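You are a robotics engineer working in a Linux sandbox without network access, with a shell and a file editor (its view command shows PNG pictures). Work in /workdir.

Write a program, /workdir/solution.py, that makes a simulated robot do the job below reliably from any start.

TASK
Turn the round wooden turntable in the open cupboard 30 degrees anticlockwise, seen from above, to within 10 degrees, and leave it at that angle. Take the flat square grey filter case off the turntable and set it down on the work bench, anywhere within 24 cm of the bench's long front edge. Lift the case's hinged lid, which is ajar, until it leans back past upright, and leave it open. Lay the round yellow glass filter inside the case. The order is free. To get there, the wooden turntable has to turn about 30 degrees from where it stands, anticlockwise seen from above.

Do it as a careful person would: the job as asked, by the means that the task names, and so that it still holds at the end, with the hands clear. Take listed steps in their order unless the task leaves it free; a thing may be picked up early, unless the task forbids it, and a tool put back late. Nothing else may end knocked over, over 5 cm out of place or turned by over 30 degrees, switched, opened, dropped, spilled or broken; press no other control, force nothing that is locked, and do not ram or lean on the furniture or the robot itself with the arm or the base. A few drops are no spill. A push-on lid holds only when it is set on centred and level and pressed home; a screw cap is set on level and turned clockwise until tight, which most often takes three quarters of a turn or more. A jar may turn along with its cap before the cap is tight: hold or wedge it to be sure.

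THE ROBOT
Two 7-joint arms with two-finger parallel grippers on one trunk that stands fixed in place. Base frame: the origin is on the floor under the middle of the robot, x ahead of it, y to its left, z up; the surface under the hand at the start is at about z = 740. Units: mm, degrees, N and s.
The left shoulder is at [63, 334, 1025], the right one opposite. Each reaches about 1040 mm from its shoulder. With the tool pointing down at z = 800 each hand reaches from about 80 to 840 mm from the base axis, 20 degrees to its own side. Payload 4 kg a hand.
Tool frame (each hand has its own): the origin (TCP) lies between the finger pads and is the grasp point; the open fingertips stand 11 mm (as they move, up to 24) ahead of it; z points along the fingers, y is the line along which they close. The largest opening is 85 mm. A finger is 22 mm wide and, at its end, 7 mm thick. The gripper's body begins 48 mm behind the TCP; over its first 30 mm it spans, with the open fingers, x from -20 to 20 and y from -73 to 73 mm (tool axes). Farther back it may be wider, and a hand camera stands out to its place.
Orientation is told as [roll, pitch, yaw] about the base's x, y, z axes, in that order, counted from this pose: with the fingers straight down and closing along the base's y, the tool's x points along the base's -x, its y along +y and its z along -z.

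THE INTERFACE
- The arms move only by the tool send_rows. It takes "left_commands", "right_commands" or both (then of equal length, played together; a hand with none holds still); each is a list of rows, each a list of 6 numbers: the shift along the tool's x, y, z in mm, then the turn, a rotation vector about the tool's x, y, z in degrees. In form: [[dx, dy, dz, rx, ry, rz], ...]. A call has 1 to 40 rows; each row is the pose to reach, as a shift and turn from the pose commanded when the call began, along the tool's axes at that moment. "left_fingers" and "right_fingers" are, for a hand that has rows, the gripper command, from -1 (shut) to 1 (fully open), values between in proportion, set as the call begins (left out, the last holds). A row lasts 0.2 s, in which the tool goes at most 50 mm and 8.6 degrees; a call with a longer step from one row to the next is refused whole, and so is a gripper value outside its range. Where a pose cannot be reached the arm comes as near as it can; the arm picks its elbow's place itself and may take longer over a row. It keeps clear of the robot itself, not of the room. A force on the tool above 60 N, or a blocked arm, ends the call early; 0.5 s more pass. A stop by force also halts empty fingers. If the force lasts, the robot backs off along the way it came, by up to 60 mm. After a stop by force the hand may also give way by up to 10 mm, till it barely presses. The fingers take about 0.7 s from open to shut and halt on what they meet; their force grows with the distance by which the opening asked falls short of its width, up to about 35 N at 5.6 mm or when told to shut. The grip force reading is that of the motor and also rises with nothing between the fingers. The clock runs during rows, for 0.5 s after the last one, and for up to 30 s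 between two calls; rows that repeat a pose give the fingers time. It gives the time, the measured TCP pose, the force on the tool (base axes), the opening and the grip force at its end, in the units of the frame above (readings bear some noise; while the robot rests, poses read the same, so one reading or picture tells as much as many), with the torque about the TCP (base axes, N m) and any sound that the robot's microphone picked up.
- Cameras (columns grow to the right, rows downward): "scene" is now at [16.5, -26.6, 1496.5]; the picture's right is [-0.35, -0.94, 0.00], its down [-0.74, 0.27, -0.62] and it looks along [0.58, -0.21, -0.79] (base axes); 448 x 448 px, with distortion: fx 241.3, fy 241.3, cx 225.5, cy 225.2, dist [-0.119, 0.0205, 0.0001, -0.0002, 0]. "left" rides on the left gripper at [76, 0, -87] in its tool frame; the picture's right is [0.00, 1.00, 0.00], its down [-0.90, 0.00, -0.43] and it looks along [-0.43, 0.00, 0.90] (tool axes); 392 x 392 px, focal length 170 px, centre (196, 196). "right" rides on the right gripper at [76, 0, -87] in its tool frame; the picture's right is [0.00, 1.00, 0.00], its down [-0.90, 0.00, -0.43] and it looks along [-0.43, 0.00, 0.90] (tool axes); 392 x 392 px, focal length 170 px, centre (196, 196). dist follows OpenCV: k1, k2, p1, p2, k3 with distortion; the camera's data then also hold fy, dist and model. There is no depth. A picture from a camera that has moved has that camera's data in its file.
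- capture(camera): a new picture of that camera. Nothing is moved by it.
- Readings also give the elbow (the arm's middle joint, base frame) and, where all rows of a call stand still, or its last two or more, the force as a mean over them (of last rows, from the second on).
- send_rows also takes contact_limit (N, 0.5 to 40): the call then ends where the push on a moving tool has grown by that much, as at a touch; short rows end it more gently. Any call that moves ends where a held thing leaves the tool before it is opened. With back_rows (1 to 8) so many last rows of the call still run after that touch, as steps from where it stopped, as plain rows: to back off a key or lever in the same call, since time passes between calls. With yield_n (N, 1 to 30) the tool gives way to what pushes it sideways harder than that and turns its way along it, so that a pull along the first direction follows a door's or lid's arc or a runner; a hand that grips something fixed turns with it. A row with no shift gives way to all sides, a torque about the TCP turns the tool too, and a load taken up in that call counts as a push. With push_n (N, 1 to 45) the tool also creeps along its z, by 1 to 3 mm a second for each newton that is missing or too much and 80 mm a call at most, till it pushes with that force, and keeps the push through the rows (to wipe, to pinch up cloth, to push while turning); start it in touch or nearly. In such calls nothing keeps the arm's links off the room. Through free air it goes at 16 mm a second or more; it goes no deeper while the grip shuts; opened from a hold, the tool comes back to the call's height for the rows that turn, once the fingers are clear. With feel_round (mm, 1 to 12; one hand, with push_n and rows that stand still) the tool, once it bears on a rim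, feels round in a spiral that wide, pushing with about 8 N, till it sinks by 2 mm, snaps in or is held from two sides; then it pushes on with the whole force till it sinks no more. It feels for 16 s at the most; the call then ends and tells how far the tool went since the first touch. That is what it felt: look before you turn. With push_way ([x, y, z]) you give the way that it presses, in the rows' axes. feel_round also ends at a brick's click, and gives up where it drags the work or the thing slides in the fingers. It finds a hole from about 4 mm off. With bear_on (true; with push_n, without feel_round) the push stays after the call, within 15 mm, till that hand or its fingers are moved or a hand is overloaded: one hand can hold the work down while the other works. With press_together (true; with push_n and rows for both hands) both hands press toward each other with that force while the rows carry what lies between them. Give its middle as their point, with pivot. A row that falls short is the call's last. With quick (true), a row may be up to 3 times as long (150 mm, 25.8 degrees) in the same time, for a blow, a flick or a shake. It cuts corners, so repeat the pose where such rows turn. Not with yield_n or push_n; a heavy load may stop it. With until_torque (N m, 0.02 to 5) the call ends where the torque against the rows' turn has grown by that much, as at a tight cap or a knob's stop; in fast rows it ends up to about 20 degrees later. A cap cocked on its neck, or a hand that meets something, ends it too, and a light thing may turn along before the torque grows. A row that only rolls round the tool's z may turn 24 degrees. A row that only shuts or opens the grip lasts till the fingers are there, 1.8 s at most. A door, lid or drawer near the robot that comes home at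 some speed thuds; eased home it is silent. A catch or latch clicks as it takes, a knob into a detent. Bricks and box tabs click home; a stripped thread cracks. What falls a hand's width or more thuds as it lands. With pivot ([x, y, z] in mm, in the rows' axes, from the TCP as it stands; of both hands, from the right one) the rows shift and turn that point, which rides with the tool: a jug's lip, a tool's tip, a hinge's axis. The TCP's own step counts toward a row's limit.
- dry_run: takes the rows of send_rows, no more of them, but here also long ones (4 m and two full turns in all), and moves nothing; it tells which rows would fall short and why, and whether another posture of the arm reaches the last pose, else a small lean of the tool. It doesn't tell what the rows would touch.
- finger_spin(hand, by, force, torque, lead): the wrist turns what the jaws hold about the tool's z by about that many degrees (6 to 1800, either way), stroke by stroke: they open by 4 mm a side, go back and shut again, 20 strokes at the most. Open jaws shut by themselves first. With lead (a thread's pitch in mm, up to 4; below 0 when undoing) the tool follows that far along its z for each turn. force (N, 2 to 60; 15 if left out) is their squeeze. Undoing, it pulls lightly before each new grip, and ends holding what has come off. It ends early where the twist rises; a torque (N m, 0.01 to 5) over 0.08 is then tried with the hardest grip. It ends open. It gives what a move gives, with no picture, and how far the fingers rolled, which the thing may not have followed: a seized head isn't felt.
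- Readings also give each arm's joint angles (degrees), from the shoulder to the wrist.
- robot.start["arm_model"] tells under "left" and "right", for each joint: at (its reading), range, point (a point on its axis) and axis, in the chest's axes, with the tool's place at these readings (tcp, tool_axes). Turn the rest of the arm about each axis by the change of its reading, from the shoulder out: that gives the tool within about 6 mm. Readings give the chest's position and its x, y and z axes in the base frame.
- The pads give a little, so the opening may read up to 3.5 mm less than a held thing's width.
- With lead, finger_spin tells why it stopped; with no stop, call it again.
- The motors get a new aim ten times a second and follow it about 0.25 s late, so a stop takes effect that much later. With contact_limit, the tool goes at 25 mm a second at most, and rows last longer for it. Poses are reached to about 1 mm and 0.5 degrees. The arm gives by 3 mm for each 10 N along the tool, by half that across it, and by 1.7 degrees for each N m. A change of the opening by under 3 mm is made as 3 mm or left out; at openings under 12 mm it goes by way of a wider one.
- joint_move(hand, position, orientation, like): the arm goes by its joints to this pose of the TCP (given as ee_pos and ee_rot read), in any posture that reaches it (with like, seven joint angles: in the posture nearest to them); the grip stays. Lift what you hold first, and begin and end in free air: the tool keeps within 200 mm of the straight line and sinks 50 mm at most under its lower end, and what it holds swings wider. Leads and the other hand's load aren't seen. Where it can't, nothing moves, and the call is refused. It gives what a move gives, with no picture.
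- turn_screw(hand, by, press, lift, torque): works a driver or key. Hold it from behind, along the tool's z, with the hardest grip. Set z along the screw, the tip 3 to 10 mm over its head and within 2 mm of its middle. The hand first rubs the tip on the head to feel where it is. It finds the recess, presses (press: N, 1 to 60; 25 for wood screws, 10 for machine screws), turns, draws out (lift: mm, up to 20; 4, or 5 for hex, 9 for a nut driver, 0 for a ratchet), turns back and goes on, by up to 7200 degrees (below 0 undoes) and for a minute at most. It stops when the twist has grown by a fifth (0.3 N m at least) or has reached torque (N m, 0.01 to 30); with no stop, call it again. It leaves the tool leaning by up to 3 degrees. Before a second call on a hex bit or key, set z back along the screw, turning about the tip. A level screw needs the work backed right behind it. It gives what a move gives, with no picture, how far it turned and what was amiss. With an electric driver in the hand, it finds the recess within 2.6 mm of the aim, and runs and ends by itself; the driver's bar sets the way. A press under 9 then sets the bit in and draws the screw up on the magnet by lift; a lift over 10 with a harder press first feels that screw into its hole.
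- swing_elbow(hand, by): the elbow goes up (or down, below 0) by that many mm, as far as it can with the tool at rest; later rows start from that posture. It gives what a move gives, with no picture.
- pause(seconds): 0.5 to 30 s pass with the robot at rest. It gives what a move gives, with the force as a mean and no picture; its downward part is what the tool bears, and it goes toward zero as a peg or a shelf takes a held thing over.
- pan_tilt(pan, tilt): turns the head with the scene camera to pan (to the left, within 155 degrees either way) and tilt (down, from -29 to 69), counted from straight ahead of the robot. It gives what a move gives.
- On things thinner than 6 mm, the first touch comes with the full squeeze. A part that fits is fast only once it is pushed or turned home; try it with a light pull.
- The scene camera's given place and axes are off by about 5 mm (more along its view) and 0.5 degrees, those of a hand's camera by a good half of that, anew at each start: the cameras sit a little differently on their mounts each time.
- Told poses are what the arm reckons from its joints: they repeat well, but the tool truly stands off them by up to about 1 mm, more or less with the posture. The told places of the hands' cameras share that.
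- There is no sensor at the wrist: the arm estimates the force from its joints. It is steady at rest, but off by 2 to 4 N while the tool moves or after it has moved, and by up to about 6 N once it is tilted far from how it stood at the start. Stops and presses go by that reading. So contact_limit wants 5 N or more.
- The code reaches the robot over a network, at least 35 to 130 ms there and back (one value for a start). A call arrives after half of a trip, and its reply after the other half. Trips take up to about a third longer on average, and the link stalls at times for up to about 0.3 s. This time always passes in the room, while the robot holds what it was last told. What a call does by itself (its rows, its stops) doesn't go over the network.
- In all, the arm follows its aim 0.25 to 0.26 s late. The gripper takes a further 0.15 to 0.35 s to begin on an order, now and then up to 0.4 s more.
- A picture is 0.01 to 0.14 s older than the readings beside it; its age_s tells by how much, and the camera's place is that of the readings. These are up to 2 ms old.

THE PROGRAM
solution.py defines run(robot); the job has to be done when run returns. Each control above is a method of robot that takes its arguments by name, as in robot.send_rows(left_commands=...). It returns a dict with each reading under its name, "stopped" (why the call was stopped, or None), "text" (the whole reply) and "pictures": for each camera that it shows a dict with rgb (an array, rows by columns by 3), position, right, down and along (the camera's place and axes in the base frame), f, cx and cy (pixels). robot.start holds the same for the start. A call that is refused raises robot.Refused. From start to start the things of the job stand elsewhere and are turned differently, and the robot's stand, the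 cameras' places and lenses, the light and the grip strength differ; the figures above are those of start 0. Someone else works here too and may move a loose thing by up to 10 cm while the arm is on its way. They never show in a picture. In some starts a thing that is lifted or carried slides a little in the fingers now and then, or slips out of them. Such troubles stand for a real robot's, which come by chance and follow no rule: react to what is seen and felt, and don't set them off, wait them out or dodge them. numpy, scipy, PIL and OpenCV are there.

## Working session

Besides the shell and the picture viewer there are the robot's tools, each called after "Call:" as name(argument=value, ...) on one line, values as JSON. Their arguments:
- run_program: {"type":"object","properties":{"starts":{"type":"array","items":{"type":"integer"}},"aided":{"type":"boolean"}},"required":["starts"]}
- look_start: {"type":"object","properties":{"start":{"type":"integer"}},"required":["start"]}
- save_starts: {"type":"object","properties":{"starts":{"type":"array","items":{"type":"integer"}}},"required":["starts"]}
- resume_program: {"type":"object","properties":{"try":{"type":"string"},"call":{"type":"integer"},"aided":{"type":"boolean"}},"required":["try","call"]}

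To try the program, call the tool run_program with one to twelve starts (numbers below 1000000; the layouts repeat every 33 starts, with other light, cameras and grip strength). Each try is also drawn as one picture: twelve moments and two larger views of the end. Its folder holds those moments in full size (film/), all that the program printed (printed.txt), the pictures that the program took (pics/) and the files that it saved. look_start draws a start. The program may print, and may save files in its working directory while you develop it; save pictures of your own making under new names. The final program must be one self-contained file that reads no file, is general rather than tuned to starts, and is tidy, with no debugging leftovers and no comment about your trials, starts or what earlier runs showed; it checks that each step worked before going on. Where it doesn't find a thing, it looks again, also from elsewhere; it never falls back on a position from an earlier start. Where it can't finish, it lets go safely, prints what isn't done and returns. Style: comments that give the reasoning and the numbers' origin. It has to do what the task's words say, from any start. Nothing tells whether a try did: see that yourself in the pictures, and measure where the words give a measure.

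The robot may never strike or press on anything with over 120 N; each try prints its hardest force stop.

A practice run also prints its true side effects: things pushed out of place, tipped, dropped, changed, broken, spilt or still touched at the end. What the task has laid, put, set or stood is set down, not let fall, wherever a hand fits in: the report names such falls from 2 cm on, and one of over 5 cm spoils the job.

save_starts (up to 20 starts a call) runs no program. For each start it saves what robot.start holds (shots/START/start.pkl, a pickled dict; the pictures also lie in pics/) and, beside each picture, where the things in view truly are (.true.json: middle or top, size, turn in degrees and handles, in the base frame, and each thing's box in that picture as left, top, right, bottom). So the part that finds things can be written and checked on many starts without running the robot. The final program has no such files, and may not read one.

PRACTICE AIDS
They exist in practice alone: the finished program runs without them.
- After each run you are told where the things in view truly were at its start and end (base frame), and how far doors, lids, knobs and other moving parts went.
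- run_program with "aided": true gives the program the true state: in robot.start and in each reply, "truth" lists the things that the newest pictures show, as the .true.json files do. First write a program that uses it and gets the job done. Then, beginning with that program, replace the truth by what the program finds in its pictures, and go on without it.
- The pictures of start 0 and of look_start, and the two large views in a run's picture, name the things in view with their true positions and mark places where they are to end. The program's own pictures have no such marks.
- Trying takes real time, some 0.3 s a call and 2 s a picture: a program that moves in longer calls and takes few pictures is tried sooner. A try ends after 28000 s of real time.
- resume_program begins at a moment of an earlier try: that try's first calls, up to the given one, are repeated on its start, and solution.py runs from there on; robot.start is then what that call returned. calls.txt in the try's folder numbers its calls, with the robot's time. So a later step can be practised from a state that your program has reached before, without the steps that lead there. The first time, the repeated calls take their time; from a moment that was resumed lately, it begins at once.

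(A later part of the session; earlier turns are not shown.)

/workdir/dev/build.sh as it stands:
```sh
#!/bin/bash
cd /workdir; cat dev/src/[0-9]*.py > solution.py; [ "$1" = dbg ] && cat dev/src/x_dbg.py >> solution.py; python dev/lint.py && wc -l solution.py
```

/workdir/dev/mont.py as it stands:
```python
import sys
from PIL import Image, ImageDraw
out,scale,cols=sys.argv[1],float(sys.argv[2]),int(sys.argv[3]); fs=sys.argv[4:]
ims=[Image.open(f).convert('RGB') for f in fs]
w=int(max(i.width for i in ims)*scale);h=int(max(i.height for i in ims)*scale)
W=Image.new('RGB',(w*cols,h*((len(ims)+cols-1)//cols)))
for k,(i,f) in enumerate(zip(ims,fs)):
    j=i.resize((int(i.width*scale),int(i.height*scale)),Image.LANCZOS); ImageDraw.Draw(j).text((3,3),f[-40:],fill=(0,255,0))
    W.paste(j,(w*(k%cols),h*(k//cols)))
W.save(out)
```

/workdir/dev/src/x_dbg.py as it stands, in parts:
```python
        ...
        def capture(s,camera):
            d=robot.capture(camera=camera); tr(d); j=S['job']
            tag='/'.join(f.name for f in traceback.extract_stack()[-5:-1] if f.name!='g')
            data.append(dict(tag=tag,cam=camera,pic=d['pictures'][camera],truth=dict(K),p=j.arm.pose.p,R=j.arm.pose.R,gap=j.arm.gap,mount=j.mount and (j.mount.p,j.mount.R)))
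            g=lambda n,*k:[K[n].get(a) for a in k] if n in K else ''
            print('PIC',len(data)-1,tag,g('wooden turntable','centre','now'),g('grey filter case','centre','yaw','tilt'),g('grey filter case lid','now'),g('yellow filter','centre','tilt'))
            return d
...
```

View /workdir/runs/093_start367/film.png

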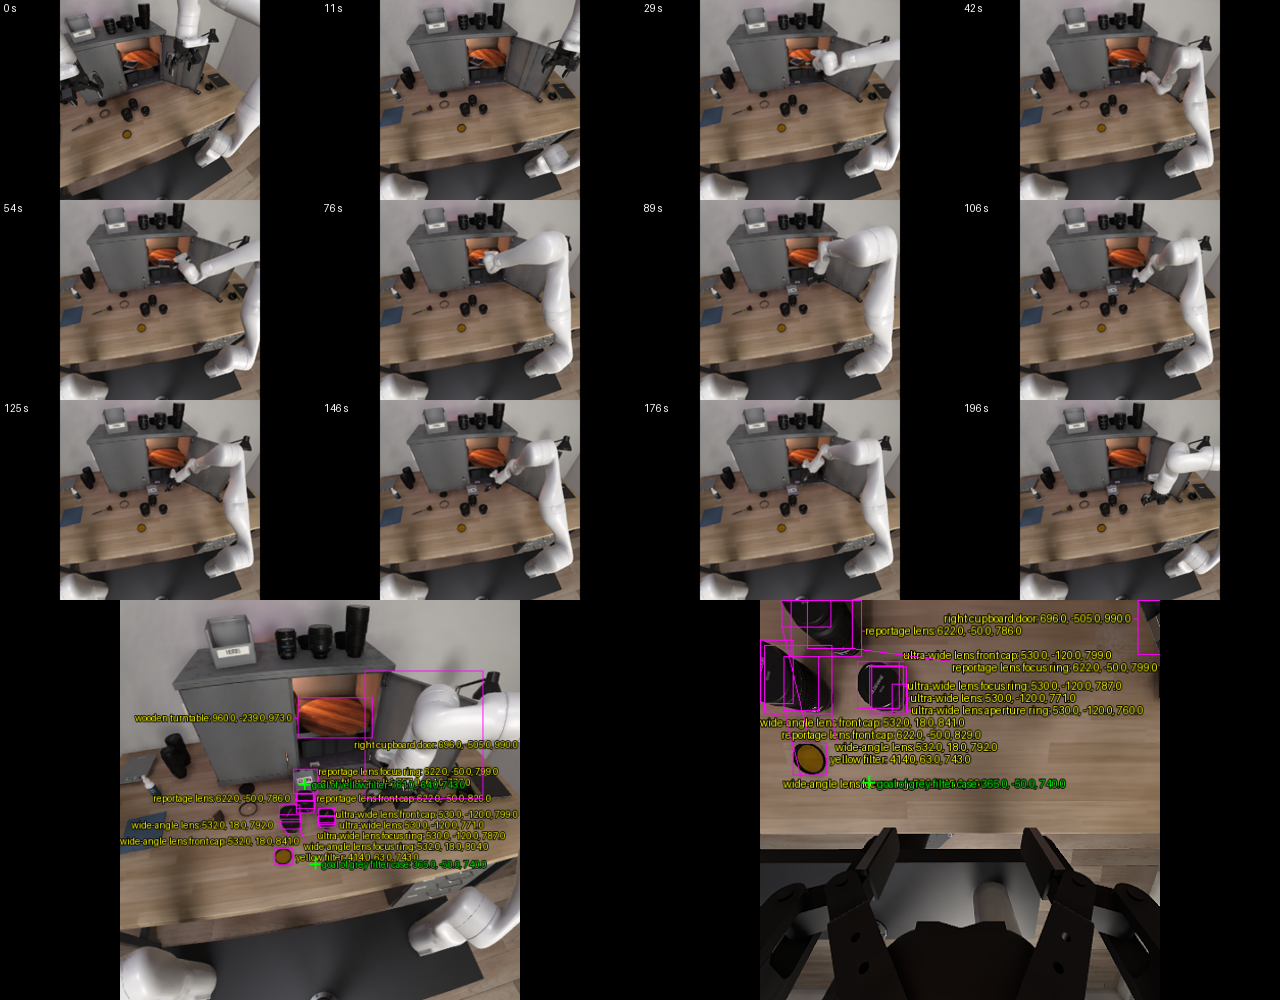

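```bash
cd /workdir; cat > solution.py <<'E'
def run(robot):
    r = robot.start
    print({k: v for k, v in r.items() if k in ('right_ee_pos','right_ee_rot','right_finger_gap','right_wrist_force','right_grasp_force','right_torque')}, r['stopped'])
    r = robot.capture(camera='right')
    for t in r.get('truth', []):
        if 'filter case' in t['name'] or 'turnt' in t['name']: print(t)
E
python dev/mont.py v/m1.png 1 3 runs/093_start367/pics/037_right.png runs/093_start367/pics/040_right.png runs/093_start367/pics/042_right.png runs/093_start367/pics/054_right.png runs/093_start367/pics/061_right.png runs/093_start367/pics/066_right.png; grep -n "TABLE_RADIUS\b.*=\|TRAY_HALF.*=\|HINGE\b.*=\|LID_.*=\|TAB_.*=" dev/src/10_geometry.py dev/src/20_vision.py dev/src/30_things.py | head -20
```

```text
dev/src/10_geometry.py:24:LID_GOAL = 118.0        # leaves room for the hand over the tray; the hinge stops at 125
dev/src/10_geometry.py:25:LID_ENOUGH = 105.0      # clearly past upright
dev/src/10_geometry.py:32:TABLE_RADIUS, TABLE_THICK = 165.0, 20.0
dev/src/10_geometry.py:34:TRAY_HALF, TRAY_HIGH, WALL = 47.0, 14.0, 3.0
dev/src/10_geometry.py:35:HINGE = np.array([-48.0, 0.0, 15.0])    # in the case's frame, see Case
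dev/src/10_geometry.py:36:LID_LONG = 95.0
dev/src/10_geometry.py:37:LID_AJAR, LID_DOWN = 25.0, 2.6      # down, it rests on its catch
dev/src/10_geometry.py:38:LID_EASED = 10.0                    # off the catch by more than the 7 degrees that a look may err
dev/src/10_geometry.py:39:LID_LEAST = 21.0                    # from this angle on the fingers pass under the lid
dev/src/10_geometry.py:40:TAB_WIDE = 23.0                     # the tab stands 8 mm out from the middle of the lid's free edge
```

Call:
resume_program(try="093_start367", call=34, aided=true)

```text
start 367: the program ran to its end; ended at 76 s after 1 calls; force stops 0; side effects: filter case is still touched; picture: runs/094_start367/film.png
truly, at the start (base frame, mm): wooden turntable middle [960.0, -240.0, 973.0], turned to -0.0 degrees (shut 0.0, open 360.0); grey filter case middle [884.0, -134.0, 990.0], turned -135.0 degrees; bench front strip top [365.0, -50.0, 740.0], turned -90.0 degrees; grey filter case lid middle [888.0, -138.0, 1020.0], turned to 24.6 degrees (shut 0.0, open 125.0); yellow filter middle [414.0, 63.0, 743.0], turned -134.0 degrees; grey filter case top [885.0, -135.0, 986.0], turned -135.0 degrees; cupboard wing latch middle [590.0, -595.0, 1172.0], turned to 90.0 degrees (shut 0.0, open 90.0); wide-angle lens front cap middle [532.0, 18.0, 841.0], turned -70.0 degrees
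truly, at the end (base frame, mm): wooden turntable middle [960.0, -239.0, 973.0], turned to 31.5 degrees (shut 0.0, open 360.0); grey filter case middle [841.0, -187.0, 1005.0], turned -104.0 degrees; bench front strip top [365.0, -50.0, 740.0], turned -90.0 degrees; grey filter case lid middle [846.0, -188.0, 1034.0], turned to 24.5 degrees (shut 0.0, open 125.0); yellow filter middle [414.0, 63.0, 743.0], turned -134.0 degrees; rear lens cap middle [930.0, -170.0, 1242.0], turned -90.0 degrees; rear lens cap middle [930.0, -300.0, 1242.0], turned -90.0 degrees; nylon gear bag middle [986.0, -208.0, 821.0]; telephoto lens aperture ring middle [930.0, -300.0, 1256.0], turned to 0.0 degrees (shut 0.0, open 51.0); right cupboard door middle [696.0, -505.0, 990.0], turned to 128.0 degrees (shut 0.0, open 128.0); portrait lens middle [930.0, -170.0, 1286.0], turned -90.0 degrees; shoulder strap middle [919.0, 58.0, 986.0]; reportage lens front cap middle [622.0, -50.0, 829.0], turned -82.0 degrees; rear lens cap middle [950.0, -50.0, 1242.0], turned -90.0 degrees; portrait lens focus ring middle [930.0, -170.0, 1311.0], turned to 0.0 degrees (shut 0.0, open 120.0); macro lens aperture ring middle [950.0, -50.0, 1256.0], turned to 0.0 degrees (shut 0.0, open 60.0)
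truly, parts that move: wooden turntable turns from 0 (shut) to 360 (open) degrees: -0 at the start, -0 to 31.5 on the way, 31.5 at the end; grey filter case lid turns from 0 (shut) to 125 (open) degrees: 24.6 at the start, 24.5 to 24.6 on the way, 24.5 at the end; cupboard wing latch turns from 0 (shut) to 90 (open) degrees: 90 at the start, 90 to 90 on the way, 90 at the end; right cupboard door turns from 0 (shut) to 128 (open) degrees: 128 at the start, 128 to 128 on the way, 128 at the end; telephoto lens aperture ring turns from 0 (shut) to 51 (open) degrees: 0 at the start, 0 to 0 on the way, 0 at the end; ultra-wide lens focus ring turns from 0 (shut) to 120 (open) degrees: 0 at the start, 0 to 0 on the way, 0 at the end; portrait lens focus ring turns from 0 (shut) to 120 (open) degrees: 0 at the start, 0 to 0 on the way, 0 at the end; macro lens aperture ring turns from 0 (shut) to 60 (open) degrees: 0 at the start, 0 to 0 on the way, 0 at the end
{'right_ee_pos': [797.7, -223.5, 1023.7], 'right_ee_rot': [-0.1, 61.0, 166.0], 'right_wrist_force': [0.3, 0.6, -2.5], 'right_torque': [0.03, -0.19, -0.24], 'right_finger_gap': 2.9, 'right_grasp_force': 33.0} None
{'name': 'wooden turntable', 'centre': [960.0, -239.0, 973.0], 'handles': [[797.0, -265.0, 973.0]], 'moves': 'turns', 'axis': [0.0, 0.0, 1.0], 'pivot': [960.0, -239.0, 961.0], 'now': 31.5, 'shut_open': [0.0, 360.0]}
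{'name': 'grey filter case', 'centre': [841.0, -187.0, 1005.0], 'size': [94.0, 96.0, 14.0], 'yaw': -104.0, 'tilt': 0, 'foot_top_z': [998.0, 1012.0]}
{'name': 'grey filter case lid', 'centre': [846.0, -188.0, 1034.0], 'handles': [[801.0, -177.0, 1055.0]], 'moves': 'turns', 'axis': [0.24, 0.97, 0.0], 'pivot': [888.0, -199.0, 1013.0], 'now': 24.5, 'shut_open': [0.0, 125.0]}
{'name': 'grey filter case', 'top': [842.0, -187.0, 1001.0], 'size': [88.0, 88.0], 'yaw': -104.0}
```

```bash
cd /workdir; ls runs/094_start367/pics | tail -4; python dev/mont.py v/m1.png 1.3 3 runs/093_start367/pics/042_right.png $(ls runs/094_start367/pics/*right.png | tail -1) runs/093_start367/pics/054_right.png runs/093_start367/pics/061_right.png runs/093_start367/pics/066_right.png runs/093_start367/pics/013_right.png
```

```text
047_right.json
047_right.png
```

View /workdir/v/m1.png

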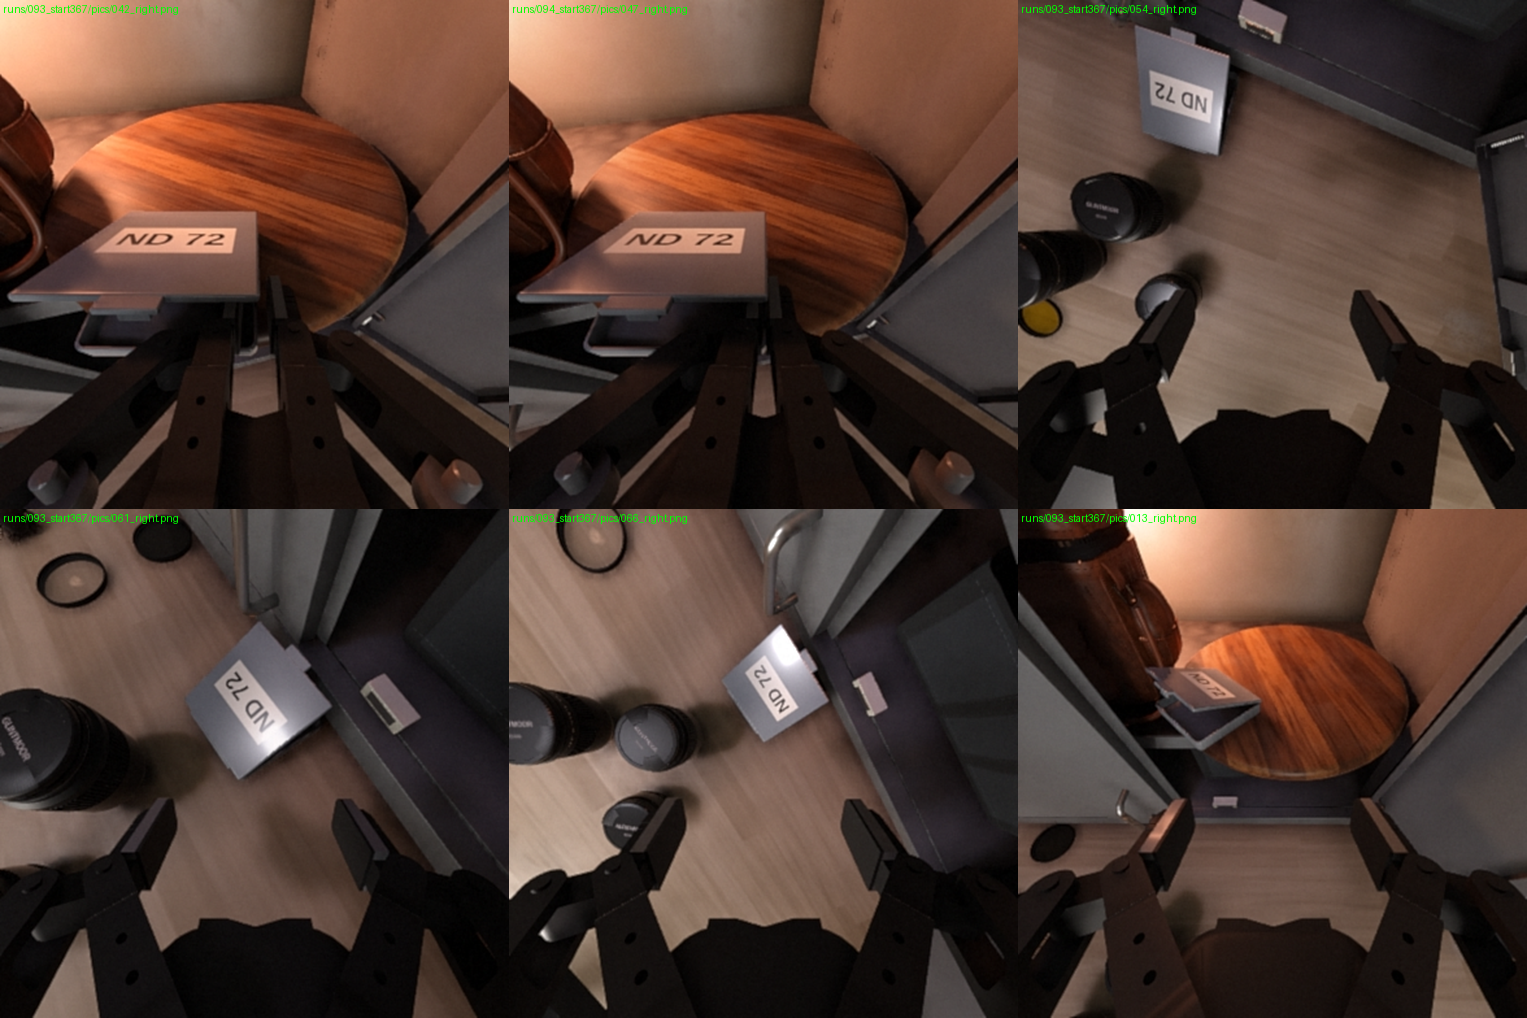

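```bash
cd /workdir; cat > dev/probe_out.py <<'E'
import numpy as np
from scipy.spatial.transform import Rotation
def show(robot, r, tag):
    p = robot.capture(camera='right')
    K = {t['name']: t for t in p.get('truth', []) if 'centre' in t}
    c = K.get('grey filter case', {})
    print(tag, r['clock'], r['right_ee_pos'], 'gap', r['right_finger_gap'], 'F', r['right_wrist_force'], c.get('centre'), c.get('yaw'), c.get('tilt'), K.get('grey filter case lid', {}).get('now'), K.get('wooden turntable', {}).get('now'), (r['stopped'] or '')[:60])
def go(robot, r, shifts, **o):
    R = Rotation.from_euler('xyz', r['right_ee_rot'], degrees=True).as_matrix() @ np.diag([-1, 1, -1])
    return robot.send_rows(right_commands=[[*(R.T @ np.array(s, float)).tolist(), 0, 0, 0] for s in shifts], **o)
E
cp dev/probe_out.py solution.py; cat >> solution.py <<'E'
def run(robot):
    r = robot.start
    for n in (3, 2, 2):
        r = go(robot, r, [[-18.8 * (k + 1), 0, 0] for k in range(n)])
        show(robot, r, n)
        if r['stopped']: break
E
```

```text
(no output)
```

Call:
resume_program(try="093_start367", call=34, aided=true)

```text
start 367: the program ran to its end; ended at 79 s after 4 calls; force stops 0; side effects: filter case was dropped, not set down; grey filter case was let fall 19 cm into its place; picture: runs/095_start367/film.png
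truly, at the start (base frame, mm): wooden turntable middle [960.0, -240.0, 973.0], turned to -0.0 degrees (shut 0.0, open 360.0); grey filter case middle [884.0, -134.0, 990.0], turned -135.0 degrees; bench front strip top [365.0, -50.0, 740.0], turned -90.0 degrees; grey filter case lid middle [888.0, -138.0, 1020.0], turned to 24.6 degrees (shut 0.0, open 125.0); yellow filter middle [414.0, 63.0, 743.0], turned -134.0 degrees; grey filter case top [885.0, -135.0, 986.0], turned -135.0 degrees; cupboard wing latch middle [590.0, -595.0, 1172.0], turned to 90.0 degrees (shut 0.0, open 90.0); wide-angle lens front cap middle [532.0, 18.0, 841.0], turned -70.0 degrees
truly, at the end (base frame, mm): wooden turntable middle [960.0, -239.0, 973.0], turned to 31.5 degrees (shut 0.0, open 360.0); grey filter case middle [737.0, -81.0, 760.0], turned 115.0 degrees; bench front strip top [365.0, -50.0, 740.0], turned -90.0 degrees; grey filter case lid middle [728.0, -88.0, 793.0], turned to 30.6 degrees (shut 0.0, open 125.0); yellow filter middle [414.0, 63.0, 743.0], turned -134.0 degrees; grey filter case top [737.0, -80.0, 756.0], turned 115.0 degrees; reportage lens front cap middle [622.0, -50.0, 829.0], turned -82.0 degrees; right cupboard door middle [696.0, -505.0, 990.0], turned to 128.0 degrees (shut 0.0, open 128.0); reportage lens focus ring middle [622.0, -50.0, 799.0], turned to 0.0 degrees (shut 0.0, open 120.0); ultra-wide lens front cap middle [530.0, -120.0, 799.0], turned -115.0 degrees; reportage lens middle [622.0, -50.0, 786.0], turned -82.0 degrees; ultra-wide lens focus ring middle [530.0, -120.0, 787.0], turned to 0.0 degrees (shut 0.0, open 120.0); rear lens cap middle [930.0, -170.0, 1242.0], turned -90.0 degrees; ultra-wide lens middle [530.0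, -120.0, 771.0], turned -115.0 degrees; rear lens cap middle [930.0, -300.0, 1242.0], turned -90.0 degrees; telephoto lens aperture ring middle [930.0, -300.0, 1256.0], turned to 0.0 degrees (shut 0.0, open 51.0)
truly, parts that move: wooden turntable turns from 0 (shut) to 360 (open) degrees: -0 at the start, -0 to 31.5 on the way, 31.5 at the end; grey filter case lid turns from 0 (shut) to 125 (open) degrees: 24.6 at the start, 24.5 to 33.1 on the way, 30.6 at the end; cupboard wing latch turns from 0 (shut) to 90 (open) degrees: 90 at the start, 90 to 90 on the way, 90 at the end; telephoto lens aperture ring turns from 0 (shut) to 51 (open) degrees: 0 at the start, 0 to 0 on the way, 0 at the end; right cupboard door turns from 0 (shut) to 128 (open) degrees: 128 at the start, 128 to 128 on the way, 128 at the end; portrait lens focus ring turns from 0 (shut) to 120 (open) degrees: 0 at the start, 0 to 0 on the way, 0 at the end; reportage lens focus ring turns from 0 (shut) to 120 (open) degrees: 0 at the start, 0 to 0 on the way, 0 at the end; ultra-wide lens focus ring turns from 0 (shut) to 120 (open) degrees: 0 at the start, 0 to 0 on the way, 0 at the end
3 77.0 [741.4, -222.7, 1024.3] gap 2.9 F [1.2, 0.2, -1.3] [784.0, -187.0, 1005.0] -104.0 0 24.5 31.5 
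2 78.4 [704.0, -222.9, 1023.4] gap 0.0 F [1.2, 1.0, -1.4] [744.0, -85.0, 771.0] 118.0 11 31.3 31.5 stopped in row 2 (right hand): the held thing left the tool;
```

```bash
cd /workdir; sed -n 28,42p runs/093_start366/calls.txt | tr '\n' ';'; cat > solution.py <<'E'
def run(robot):
    r = robot.start
    print({k: v for k, v in r.items() if k in ('right_ee_pos','right_finger_gap','right_wrist_force')}, r['stopped'])
E
```

```text
28 67.5 s capture;29 70.1 s send_rows;30 70.3 s capture;31 73.2 s send_rows;32 73.4 s capture;33 74.9 s send_rows;34 76.2 s send_rows;35 78.7 s send_rows;36 79.9 s send_rows;37 81.6 s send_rows;38 83.5 s send_rows;39 86.1 s joint_move;40 88.7 s joint_move;41 91.3 s joint_move;42 91.4 s capture;
```

Call:
resume_program(try="093_start366", call=38)

```text
start 366: the program ran to its end; ended at 84 s after 0 calls; force stops 0; side effects: filter case tipped; filter case was dropped, not set down; grey filter case was let fall 20 cm into its place; picture: runs/096_start366/film.png
truly, at the start (base frame, mm): wooden turntable middle [960.0, -190.0, 973.0], turned to -0.0 degrees (shut 0.0, open 360.0); grey filter case middle [884.0, -85.0, 990.0], turned -135.0 degrees; bench front strip top [365.0, 0.0, 740.0], turned -90.0 degrees; grey filter case lid middle [888.0, -88.0, 1020.0], turned to 24.6 degrees (shut 0.0, open 125.0); yellow filter middle [336.0, 115.0, 743.0], turned -27.0 degrees; grey filter case top [885.0, -85.0, 986.0], turned -135.0 degrees; wide-angle lens front cap middle [532.0, 68.0, 841.0], turned -70.0 degrees; wide-angle lens focus ring middle [532.0, 68.0, 804.0], turned to 0.0 degrees (shut 0.0, open 120.0)
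truly, at the end (base frame, mm): wooden turntable middle [960.0, -190.0, 973.0], turned to 30.0 degrees (shut 0.0, open 360.0); grey filter case middle [682.0, -149.0, 787.0], turned 45.0 degrees; bench front strip top [365.0, 0.0, 740.0], turned -90.0 degrees; grey filter case lid middle [701.0, -133.0, 787.0], turned to 18.5 degrees (shut 0.0, open 125.0); yellow filter middle [336.0, 115.0, 743.0], turned -27.0 degrees; grey filter case top [679.0, -152.0, 787.0], turned 45.0 degrees; ultra-wide lens front cap middle [529.0, -70.0, 799.0], turned -115.0 degrees; reportage lens front cap middle [622.0, 0.0, 829.0], turned -82.0 degrees; ultra-wide lens focus ring middle [529.0, -70.0, 787.0], turned to 0.0 degrees (shut 0.0, open 120.0); ultra-wide lens middle [529.0, -70.0, 771.0], turned -115.0 degrees; reportage lens focus ring middle [622.0, 0.0, 799.0], turned to 0.0 degrees (shut 0.0, open 120.0); ultra-wide lens aperture ring middle [529.0, -70.0, 760.0], turned to 0.0 degrees (shut 0.0, open 51.0); reportage lens middle [622.0, 0.0, 786.0], turned -82.0 degrees; right cupboard door middle [696.0, -455.0, 990.0], turned to 128.0 degrees (shut 0.0, open 128.0); wide-angle lens front cap middle [532.0, 68.0, 841.0], turned -70.0 degrees; wide-angle lens focus ring middle [532.0, 68.0, 804.0], turned to 0.0 degrees (shut 0.0, open 120.0)
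truly, parts that move: wooden turntable turns from 0 (shut) to 360 (open) degrees: -0 at the start, -0 to 30 on the way, 30 at the end; grey filter case lid turns from 0 (shut) to 125 (open) degrees: 24.6 at the start, 18.5 to 24.6 on the way, 18.5 at the end; wide-angle lens focus ring turns from 0 (shut) to 120 (open) degrees: 0 at the start, 0 to 0 on the way, 0 at the end; cupboard wing latch turns from 0 (shut) to 90 (open) degrees: 90 at the start, 90 to 90 on the way, 90 at the end; right cupboard door turns from 0 (shut) to 128 (open) degrees: 128 at the start, 128 to 128 on the way, 128 at the end; telephoto lens aperture ring turns from 0 (shut) to 51 (open) degrees: 0 at the start, 0 to 0 on the way, 0 at the end; telephoto lens focus ring turns from 0 (shut) to 120 (open) degrees: 0 at the start, 0 to 0 on the way, 0 at the end; portrait lens focus ring turns from 0 (shut) to 120 (open) degrees: 0 at the start, 0 to 0 on the way, 0 at the end
{'right_ee_pos': [596.6, -168.4, 1025.1], 'right_wrist_force': [1.4, -1.2, 2.2], 'right_finger_gap': 85.1} None
```

```bash
cd /workdir; sed -n 42,112p runs/093_start366/calls.txt | sed 's/ s / /; s/send_rows/R/; s/joint_move/J/; s/capture/C/' | tr '\n' ';'
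```

```text
42 91.4 C;43 124.0 J;44 126.5 J;45 126.7 C;46 132.4 R;47 135.4 J;48 138.7 J;49 141.3 J;50 149.4 R;51 150.2 R;52 151.9 R;53 153.4 R;54 156.2 J;55 158.9 J;56 159.1 C;57 164.0 J;58 164.1 C;59 170.7 R;60 173.3 J;61 173.4 C;62 174.9 R;63 177.3 R;64 179.0 R;65 180.4 R;66 186.3 R;67 187.7 R;68 189.4 R;69 191.3 R;70 193.5 J;71 195.9 J;72 196.0 C;73 203.0 J;74 203.2 C;75 211.1 R;76 213.7 J;77 214.5 R;78 214.7 C;79 217.5 R;80 217.7 C;81 220.5 R;82 220.6 C;83 222.4 R;84 223.7 R;85 225.3 R;86 227.8 R;87 229.0 R;88 230.7 R;89 232.4 R;90 234.9 J;91 235.1 C;92 241.8 J;93 243.9 J;94 246.0 J;95 248.1 J;96 248.2 C;97 251.2 J;98 253.2 J;99 255.8 J;100 257.2 J;101 257.4 C;102 264.6 R;103 267.6 J;104 268.9 J;105 271.2 J;106 271.4 C;107 275.4 R;108 275.5 C;109 277.3 R;110 283.5 R;111 284.8 R;112 286.4 R;
```

Call:
resume_program(try="093_start366", call=72)

```text
start 366: the program ran to its end; ended at 194 s after 0 calls; force stops 0; side effects: none; picture: runs/097_start366/film.png
truly, at the start (base frame, mm): wooden turntable middle [960.0, -190.0, 973.0], turned to -0.0 degrees (shut 0.0, open 360.0); grey filter case middle [884.0, -85.0, 990.0], turned -135.0 degrees; bench front strip top [365.0, 0.0, 740.0], turned -90.0 degrees; grey filter case lid middle [888.0, -88.0, 1020.0], turned to 24.6 degrees (shut 0.0, open 125.0); yellow filter middle [336.0, 115.0, 743.0], turned -27.0 degrees; grey filter case top [885.0, -85.0, 986.0], turned -135.0 degrees; wide-angle lens front cap middle [532.0, 68.0, 841.0], turned -70.0 degrees; wide-angle lens focus ring middle [532.0, 68.0, 804.0], turned to 0.0 degrees (shut 0.0, open 120.0)
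truly, at the end (base frame, mm): wooden turntable middle [960.0, -190.0, 973.0], turned to 30.0 degrees (shut 0.0, open 360.0); grey filter case middle [416.0, -269.0, 747.0], turned -167.0 degrees; bench front strip top [365.0, 0.0, 740.0], turned -90.0 degrees; grey filter case lid middle [417.0, -270.0, 768.0], turned to 14.0 degrees (shut 0.0, open 125.0); yellow filter middle [336.0, 115.0, 743.0], turned -27.0 degrees; grey filter case top [417.0, -269.0, 743.0], turned -167.0 degrees; ultra-wide lens front cap middle [529.0, -70.0, 799.0], turned -115.0 degrees; ultra-wide lens focus ring middle [529.0, -70.0, 787.0], turned to 0.0 degrees (shut 0.0, open 120.0); ultra-wide lens middle [529.0, -70.0, 771.0], turned -115.0 degrees; ultra-wide lens aperture ring middle [529.0, -70.0, 760.0], turned to 0.0 degrees (shut 0.0, open 51.0); rear lens cap middle [529.0, -70.0, 747.0], turned -115.0 degrees; wide-angle lens front cap middle [532.0, 68.0, 841.0], turned -70.0 degrees; wide-angle lens focus ring middle [532.0, 68.0, 804.0], turned to 0.0 degrees (shut 0.0, open 120.0); reportage lens front cap middle [622.0, 0.0, 829.0], turned -82.0 degrees; wide-angle lens middle [532.0, 68.0, 792.0], turned -70.0 degrees; reportage lens focus ring middle [622.0, 0.0, 799.0], turned to 0.0 degrees (shut 0.0, open 120.0)
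truly, parts that move: wooden turntable turns from 0 (shut) to 360 (open) degrees: -0 at the start, -0 to 30 on the way, 30 at the end; grey filter case lid turns from 0 (shut) to 125 (open) degrees: 24.6 at the start, 13.5 to 24.6 on the way, 14 at the end; wide-angle lens focus ring turns from 0 (shut) to 120 (open) degrees: 0 at the start, 0 to 0 on the way, 0 at the end; ultra-wide lens focus ring turns from 0 (shut) to 120 (open) degrees: 0 at the start, 0 to 0 on the way, 0 at the end; reportage lens focus ring turns from 0 (shut) to 120 (open) degrees: 0 at the start, 0 to 0 on the way, 0 at the end; ultra-wide lens aperture ring turns from 0 (shut) to 51 (open) degrees: 0 at the start, 0 to 0 on the way, 0 at the end; right cupboard door turns from 0 (shut) to 128 (open) degrees: 128 at the start, 128 to 128 on the way, 128 at the end; left cupboard door turns from 0 (shut) to 125 (open) degrees: 0 at the start, 0 to 0 on the way, 0 at the end
{'right_ee_pos': [359.8, -189.4, 944.5], 'right_wrist_force': [0.8, -1.7, -0.6], 'right_finger_gap': 85.1} None
```

```bash
cd /workdir; dev/build.sh >/dev/null; cat dev/common.py dev/t_land.py dev/t_cover.py; cat dev/landings.py | head -30; cat dev/src/35_bench.py; ls shots | head -50 | tr '\n' ' '; nproc
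```

```text
import time,pickle,glob,sys,os
for _f in sorted(glob.glob('/workdir/dev/src/[0-9]*.py')): exec(compile(open(_f).read(),_f,'exec'))
from PIL import Image,ImageDraw
np.set_printoptions(precision=2,suppress=True,linewidth=200)
def records(pat='0*',tags=None):
    for f in sorted(glob.glob(f'/workdir/runs/{pat}/data.pkl')):
        for r in pickle.load(open(f,'rb')):
            r['run']=f.split('/')[-2]
            if tags is None or r['tag'] in tags: yield r
def true_case(r):
    K=r['truth']; return Case(upright(np.array(K['grey filter case_top']['top'])-3*UP,K['grey filter case']['yaw']-90),K['grey filter case lid']['now'])
def true_C(r): return np.array(r['truth']['wooden turntable']['centre'])+10*UP
def crop(view,pts,size=600,pad=15,marks=None,text='',gain=1.0):
    px=view.project(pts); lo=px.min(0)-pad; hi=px.max(0)+pad; c=(lo+hi)/2; h=(hi-lo).max()/2; s=size/(2*h)
    M=np.array([[s,0,size/2-s*c[0]],[0,s,size/2-s*c[1]]])
    im=Image.fromarray(np.clip(gain*cv2.warpAffine(view.rgb,M,(size,size),flags=cv2.INTER_CUBIC),0,255).astype(np.uint8)); d=ImageDraw.Draw(im)
    if marks is not None:
        for u,v in view.project(marks)*s+M[:,2]: d.ellipse([u-1,v-1,u+1,v+1],fill=(0,255,0))
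    d.text((3,3),text,fill=(0,255,255)); return im
def sheet(ims,cols,out='/workdir/v/a.png'):
    w,h=max(i.width for i in ims),max(i.height for i in ims); W=Image.new('RGB',(w*cols,h*-(-len(ims)//cols)))
    for k,i in enumerate(ims): W.paste(i,(w*(k%cols),h*(k//cols)))
    W.save(out)
_M={}
def view_of(r):
    if r['cam']!='right': return View(r['pic'])
    if r['run'] not in _M:
        d='/workdir/runs/'+r['run']+'/mount.pkl'
        if not os.path.exists(d):
            c=next(records(r['run'],['calib'])); m=camera_mount(View(c['pic']),Pose(c['p'],c['R']))[0]; pickle.dump((m.p,m.R),open(d,'wb'))
        _M[r['run']]=Pose(*pickle.load(open(d,'rb')))
    return View(r['pic'],Pose(r['p'],r['R'])@_M[r['run']])
_old_view_of=view_of
def view_of(r):
    if r['cam']=='right' and 'mount' in r: return View(r['pic'],r['mount'] and Pose(r['p'],r['R'])@Pose(*r['mount']))
    return _old_view_of(r)
class Fake:
    def __init__(s,n): s.start=pickle.load(open(f'/workdir/shots/{n}/start.pkl','rb'))
def offline_job(n):
    import json
    j=Job(Fake(n)); T={t['name']+('_top' if 'top' in t else ''):t for t in json.load(open(f'/workdir/shots/{n}/pics/000_scene.true.json'))['things']}
    r=dict(truth=T); top=true_C(r); j.note_table(top); j.edge=top[0]-720; j.case=true_case(r)
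    F=np.array(T['yellow filter']['centre']); F[2]=740; j.note_filter(F)
    views=[View(j.robot.start['pictures'][s]) for s in ('left','right')]
    j.room['clutter']=[clutter_solid(views,np.array([j.edge+15,-500,744]),np.array([top[0]-160,450,890]),F)]
    return j
def explain(j,plan,touching=(),load=NO_LOAD):
    kin=j.arm.kinematics; q=plan.posture[None]
    for pose in [plan.way[0]]+subdivided(plan.way,40,15):
        q,miss,ag=kin.toward(q,pose,5); balls=np.r_[HAND_BALLS]
        d={n:j.room.distance(pose.place(balls[:,:3]),[n])-balls[:,3] for n in j.room}; n=min(d,key=lambda n:d[n].min())
        print(pose.p.round(),q[0].round(),'ag',ag.round(3),'clear',j.arm.clearance(q,plan.gap,touching,load).round(),n,d[n].argmin(),d[n].min().round())
def pic_file(path):
    import json
    d=json.load(open(path+'.json')); d=d.get('camera',d); d['rgb']=np.array(Image.open(path+'.png').convert('RGB')); return d
import sys; sys.path.insert(0,'dev')
from common import *
from landings import *
def sweep(j):
    S=[]; j.arm.travel=S.append; j.arm.feel=j.arm.withdraw=lambda *a,**k:None
    j.sweep_case(); return S and (S[0].way[2].p-S[0].way[1].p,S[0].way[1].R[:,2],round(S[0].spare))
for n,c in [(n,lying_case([x,y,740],yaw-90,lid)) for n,x,y,yaw,lid in LAND]+[(n,lying_case([x,y,740],f,None)) for n,x,y,f in UPS]:
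    j=offline_job(n); j.note_case(c); t=time.time(); s=sweep(j); j.room.pop('case')
    ap=[(p and round(p.spare)) for w in tab_ways(c) for p in [j.arm.plan([w],TAB_GAP,['bench'])]]
    g,p=j.plan_dragging(c)
    print(n,c.upturned,ap,p and (g.pose.p,round(g.facing),round(p.spare),(p.way[5].p-p.way[3].p).round()),'sweep',s,f'{time.time()-t:.0f}s',flush=True)
import os; os.environ['OMP_NUM_THREADS']=os.environ['OPENBLAS_NUM_THREADS']='1'
exec(open('/workdir/dev/common.py').read())
from multiprocessing import Pool
def job():
    j=offline_job(14); views=[View(j.robot.start['pictures'][s]) for s in ('left','right')]+[View(next(records('035_start14'))['pic'])]
    j.room['clutter']=[clutter_solid(views,np.array([j.edge+15,-650,744]),np.array([750,450,890]),j.filter)]
    return j
J=job(); rg=np.random.default_rng(1); C=[]
true=Room(a=[drum(np.array([x,y,840.]),r,100) for x,y,r in ((482,68,38),(480,-70,36),(572,0,37))]+cupboard_solids(upright(J.top,0)))
while len(C)<90:
    c=lying_case([rg.uniform(500,720),rg.normal(-150,95),740],rg.uniform(-180,180),None if rg.random()<.4 else rg.choice([2.8,10,17,25,35,60]))
    if true.distance(c.pose.place(oblong(-47,53,47,7,8)[:,0])).min()>1 and true.distance(c.pose.p[None])>40: C.append(c)
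C+=[lying_case([604,-85,740],-78,None),lying_case([660,-31,740],63,10)]
def one(k):
    c=C[k]; j=J; j.note_case(c); t=time.time(); j.arm.travel=lambda p:None; j.arm.feel=j.arm.withdraw=lambda *a,**k:None; s=''
    for _ in range(3):
        with j.room.without('case'):
            W=list(tab_ways(j.case)); s+=f'a{sum(bool(j.arm.plan([w],TAB_GAP,["bench"])) for w in W)}/{sum(bool(j.arm.plan([w[1:]],TAB_GAP,["bench"])) for w in W)} '
            if j.plan_dragging(j.case)[1]: s+='OK'; break
        if not j.sweep_case(): s+='FAIL'; break
        s+=f'sweep{(j.case.pose.p-c.pose.p)[:2].round()} '
    else: s+='FAIL'
    return f"{k} {c.pose.p[:2].round()} f{c.facing:.0f} {'U' if c.upturned else c.lid} {s} {time.time()-t:.0f}s"
if __name__=='__main__':
  with Pool(2) as p: L=p.map(one,[int(a) for a in sys.argv[1:]] or range(len(C)),1)
  print('\n'.join(l for l in L if 'FAIL' in l or 'sweep' in l)); print('fail',sum('FAIL' in l for l in L),'sweep ok',sum('sweep' in l and 'OK' in l for l in L),'of',len(L))
# layout, x, y, yaw, lid  (own injected drops of run 025)
LAND=[(0,545,-213,-124,22),(1,591,-266,-125,21),(2,616,-179,-94,28),(3,688,-219,20,13),(5,563,-355,89,17),(7,619,-290,-68,20),(8,555,-227,-116,17),(9,649,-151,-79,53),(14,540,-167,-50,26),(16,610,-285,16,17)]
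UPS=[(4,753,-133,96),(6,574,-154,67),(23,666,-121,-92)]
LAND+=[(20,691,-259,96,16.5),(23,656,-22,-2,2.8),(31,732,-107,-40,78)]
UPS+=[(11,680,-127,138),(12,683,-362,-140)]
def find_filter(view, near, reach):
    """Where the filter lies within reach of a place, at that place's height.

    Also gives the match, up to 1, with a yellow disc that has nothing yellow round it.
    """
    cell = max(1.0, reach / 150)
    steps, span = np.arange(-reach - 40, reach + 40, cell), np.arange(-(38 // cell), 38 // cell + 1) * cell
    places = near + grid(steps, steps, 0)
    _, green, blue = np.moveaxis(blurred(view.rgb, 0.8), -1, 0)
    yellow = (green - blue) / (green + blue + 10)       # bench 0.1 to 0.2, glass over 0.5
    yellow = view.sample(np.clip((yellow - 0.25) / 0.15, 0, 1), places)
    radius = norm(grid(span, span, 0))
    glass, round_it = radius < GLASS_RADIUS, (radius >= GLASS_RADIUS) & (radius < 38)
    match = cv2.filter2D(yellow, -1, glass / glass.sum() - round_it / round_it.sum())
    return places.reshape(-1, 3)[blurred(match, 2).argmax()], float(match.max())


def find_bench_edge(view):
    """The x of the bench's front edge: the farthest line across the front with dark beyond it.

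    The floor may be as light as the bench, but the robot's dark base lies behind at least an
    eighth of the edge. So the edge scores over 1, and joints between planks under 0.1.
    """
    xs = np.arange(100.0, 420.0, 2.0)
    places, light = grid(xs, np.arange(-300, 300, 5), BENCH_Z), np.log(view.rgb.mean(axis=2) + 5)
    drop = view.sample(light, places + 4 * X) - view.sample(light, places - 4 * X)
    line = view.edge_strength(places, Y).mean(axis=1) * np.percentile(drop, 88, axis=1)
    peaks = xs[(line > 0.3) & (line == ndimage.maximum_filter1d(line, 7))]
    return peaks[-1] if len(peaks) else None


def bare_bench(view, places):
    """Which places have the bench's wood behind them; shadows on it keep its hue."""
    front = grid(np.arange(260, 500, 10), np.arange(-500, 500, 10), BENCH_Z)
    front = front[view.covers(front)][None]     # most of this is bare, so it tells the wood's colour
    warm, light = blurred(view.warmth, 0.8), blurred(view.rgb.mean(axis=2), 1.0)
    wood = ((warm > 0.4 * np.median(view.sample(warm, front)))
            & (light > 0.3 * np.median(view.sample(light, front))))
    # Shiny things mirror the wood in streaks; shrinking the wood by 3 pixels wipes those out.
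    return view.sample(ndimage.binary_erosion(wood, iterations=3).astype(np.float32), places) > 0.5


0 1 10 11 12 13 14 15 16 17 18 19 2 20 21 22 23 24 25 26 27 28 29 294 3 30 31 32 328 4 5 6 7 8 9 2
```

Call:
save_starts(starts=[367])

```text
shots/367: start.pkl, pics/000_scene.true.json, pics/000_right.true.json, pics/000_left.true.json
```

```bash
cd /workdir; sed -n 1,212p dev/src/10_geometry.py | sed -n 18,212p
```

```text
# What the task asks
# ---------------------------------------------------------------------------------------

TURN_GOAL = 30.0
TURN_SLACK = 4.0        # well inside the 10 degrees allowed
STRIP_DEPTH = 240.0     # the case has to stand this near to the bench's front edge
LID_GOAL = 118.0        # leaves room for the hand over the tray; the hinge stops at 125
LID_ENOUGH = 105.0      # clearly past upright

# ---------------------------------------------------------------------------------------
# Sizes, as measured on the things and on the hand
# ---------------------------------------------------------------------------------------

BENCH_Z = 740.0                     # as given; the robot's trunk does not rise or sink
TABLE_RADIUS, TABLE_THICK = 165.0, 20.0
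TABLE_OVER_BENCH = 243.0            # height of the turntable's top on the cupboard's shelf
TRAY_HALF, TRAY_HIGH, WALL = 47.0, 14.0, 3.0
HINGE = np.array([-48.0, 0.0, 15.0])    # in the case's frame, see Case
LID_LONG = 95.0
LID_AJAR, LID_DOWN = 25.0, 2.6      # down, it rests on its catch
LID_EASED = 10.0                    # off the catch by more than the 7 degrees that a look may err
LID_LEAST = 21.0                    # from this angle on the fingers pass under the lid
TAB_WIDE = 23.0                     # the tab stands 8 mm out from the middle of the lid's free edge
FILTER_RADIUS, FILTER_THICK = 31.5, 7.0
GLASS_RADIUS = 27.0
ON_FLOOR, ON_WALL = WALL, 11.0      # the filter's height in the tray, and propped on the tray's wall
PAD_HALF = 11.0                     # half the width of a finger
FULL_GAP = 85.0

X, Y, UP = np.eye(3)
TOOL_DOWN = np.diag([-1.0, 1.0, -1.0])  # the tool's axes at roll = pitch = yaw = 0


class Trouble(Exception):
    """A step did not work; the text says what was seen or felt."""


class NoRoom(Trouble):
    """A move was not begun, since it would come too near to something."""

    def __str__(self):
        return "there is no free way for the arm"


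# ---------------------------------------------------------------------------------------
# Geometry
# ---------------------------------------------------------------------------------------

def norm(v):
    return np.linalg.norm(v, axis=-1)


def unit(v):
    v = np.asarray(v, float)
    return v / np.maximum(norm(v), 1e-9)[..., None]


def wrap(angle, period=360.0):
    return (angle + period / 2) % period - period / 2


def heading(azimuth):
    a = np.radians(azimuth)
    return np.stack([np.cos(a), np.sin(a), np.zeros_like(a)], axis=-1)


def azimuth_of(v):
    return float(np.degrees(np.arctan2(v[1], v[0])))


def spin(rotation_vector):
    return Rotation.from_rotvec(rotation_vector, degrees=True).as_matrix()


def spin_vector(matrix):
    return Rotation.from_matrix(matrix).as_rotvec(degrees=True)


@dataclass(frozen=True)
class Pose:
    """A frame: its origin p and its axes as the columns of R."""
    p: np.ndarray
    R: np.ndarray

    def __matmul__(self, other):
        return Pose(self.p + self.R @ other.p, self.R @ other.R)

    def inverse(self):
        return Pose(-self.R.T @ self.p, self.R.T)

    def place(self, points):
        return np.asarray(points, float) @ self.R.T + self.p

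    def local(self, points):
        return (points - self.p) @ self.R

    def shifted(self, by):
        return Pose(self.p + by, self.R)

    def backed(self, distance, ceiling=np.inf):
        """Moved back along its own z, though to no greater height than the ceiling."""
        return Pose(np.minimum(self.p - distance * self.R[:, 2], [np.inf, np.inf, ceiling]), self.R)

    def turned(self, rotation_vector, about):
        turn = spin(rotation_vector)
        return Pose(about + turn @ (self.p - about), turn @ self.R)


def upright(p, azimuth):
    return Pose(np.asarray(p, float), spin(azimuth * UP))


def pointing(p, azimuth, dip, roll=0.0):
    """The tool with its fingers toward an azimuth, dipping; at roll 0 the camera is on top."""
    return Pose(np.asarray(p, float),
                spin(azimuth * UP) @ spin((dip - 270.0) * Y) @ spin((roll + 180.0) * UP))


def subdivided(poses, step, turn_step):
    """The poses after the first, with straight moves between them cut into short ones."""
    fine = []
    for a, b in zip(poses, poses[1:]):
        turn = spin_vector(b.R @ a.R.T)
        count = int(np.ceil(max(norm(b.p - a.p) / step, norm(turn) / turn_step, 1)))
        fine += [Pose(a.p + s * (b.p - a.p), spin(s * turn) @ a.R)
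                 for s in np.arange(1, count + 1) / count]
    return fine


def arc(pose, axis, about, angle):
    """Poses on a circle about an axis; chords of 3 degrees stay within 0.1 mm of it."""
    count = int(np.ceil(max(abs(angle) / 3.0, 1)))
    return [pose.turned(axis * angle * k / count, about) for k in range(1, count + 1)]


def tip_lead(gap):
    """How far the fingertips stand ahead of the TCP.

    They swing on links 57 mm long; the offsets make that the given 11 mm open and 24 mm shut.
    """
    return np.sqrt(57.15 ** 2 - (gap / 2 - 4.9) ** 2) - 32.5


@dataclass(frozen=True)
class Case:
    """The filter case. Its frame: middle of the underside, x from the hinge to the tab."""
    pose: Pose
    lid: float

    @property
    def facing(self):
        return azimuth_of(self.pose.R[:, 0])

    @property
    def upturned(self):
        return self.pose.R[2, 2] < -0.5

    @property
    def on_edge(self):
        return abs(self.pose.R[2, 2]) < 0.5

    @property
    def half_depth(self):
        """How far its corners reach out from its middle along the base's x."""
        return TRAY_HALF * np.abs(self.pose.R[0, :2]).sum()

    @property
    def lid_pose(self):
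        """The lid's frame: middle of the hinge, x along the lid, z out of its labelled face."""
        return self.pose @ Pose(HINGE, spin(-self.lid * Y))

    def put(self, place, azimuth):
        """Moved from the origin to a place, and turned there about the vertical."""
        return Case(upright(place, azimuth) @ self.pose, self.lid)

    def seat(self, place):
        """How high over the bench the filter lies if its middle is at a place."""
        out = np.abs(self.pose.local(place)[:2]) - TRAY_HALF
        if out.max() < 2 - WALL - FILTER_RADIUS:        # a look is good to 2 mm
            return ON_FLOOR
        return ON_WALL if norm(np.maximum(out, 0)) < FILTER_RADIUS - WALL else 0.0


def level_case(lid):
    return Case(upright([0, 0, 0], 0), lid)


# How the case can come to rest after a fall, each at the origin: level with its lid at any angle,
# on its lid, or on one of its four sides. The tab and the hinge stand out, and tilt it by 5 degrees.
UPTURNED = Case(Pose(HINGE * X + WALL * UP, spin(180 * X)) @ level_case(LID_DOWN).lid_pose.inverse(), LID_DOWN)
LYING = [*map(level_case, range(5, 130, 20)), UPTURNED]
STANDING = [Case(Pose(TRAY_HALF * UP, spin(turn)), lid)
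            for turn in (90 * X, -90 * X, 85 * Y, -85 * Y) for lid in (LID_AJAR / 3, LID_AJAR)]
```

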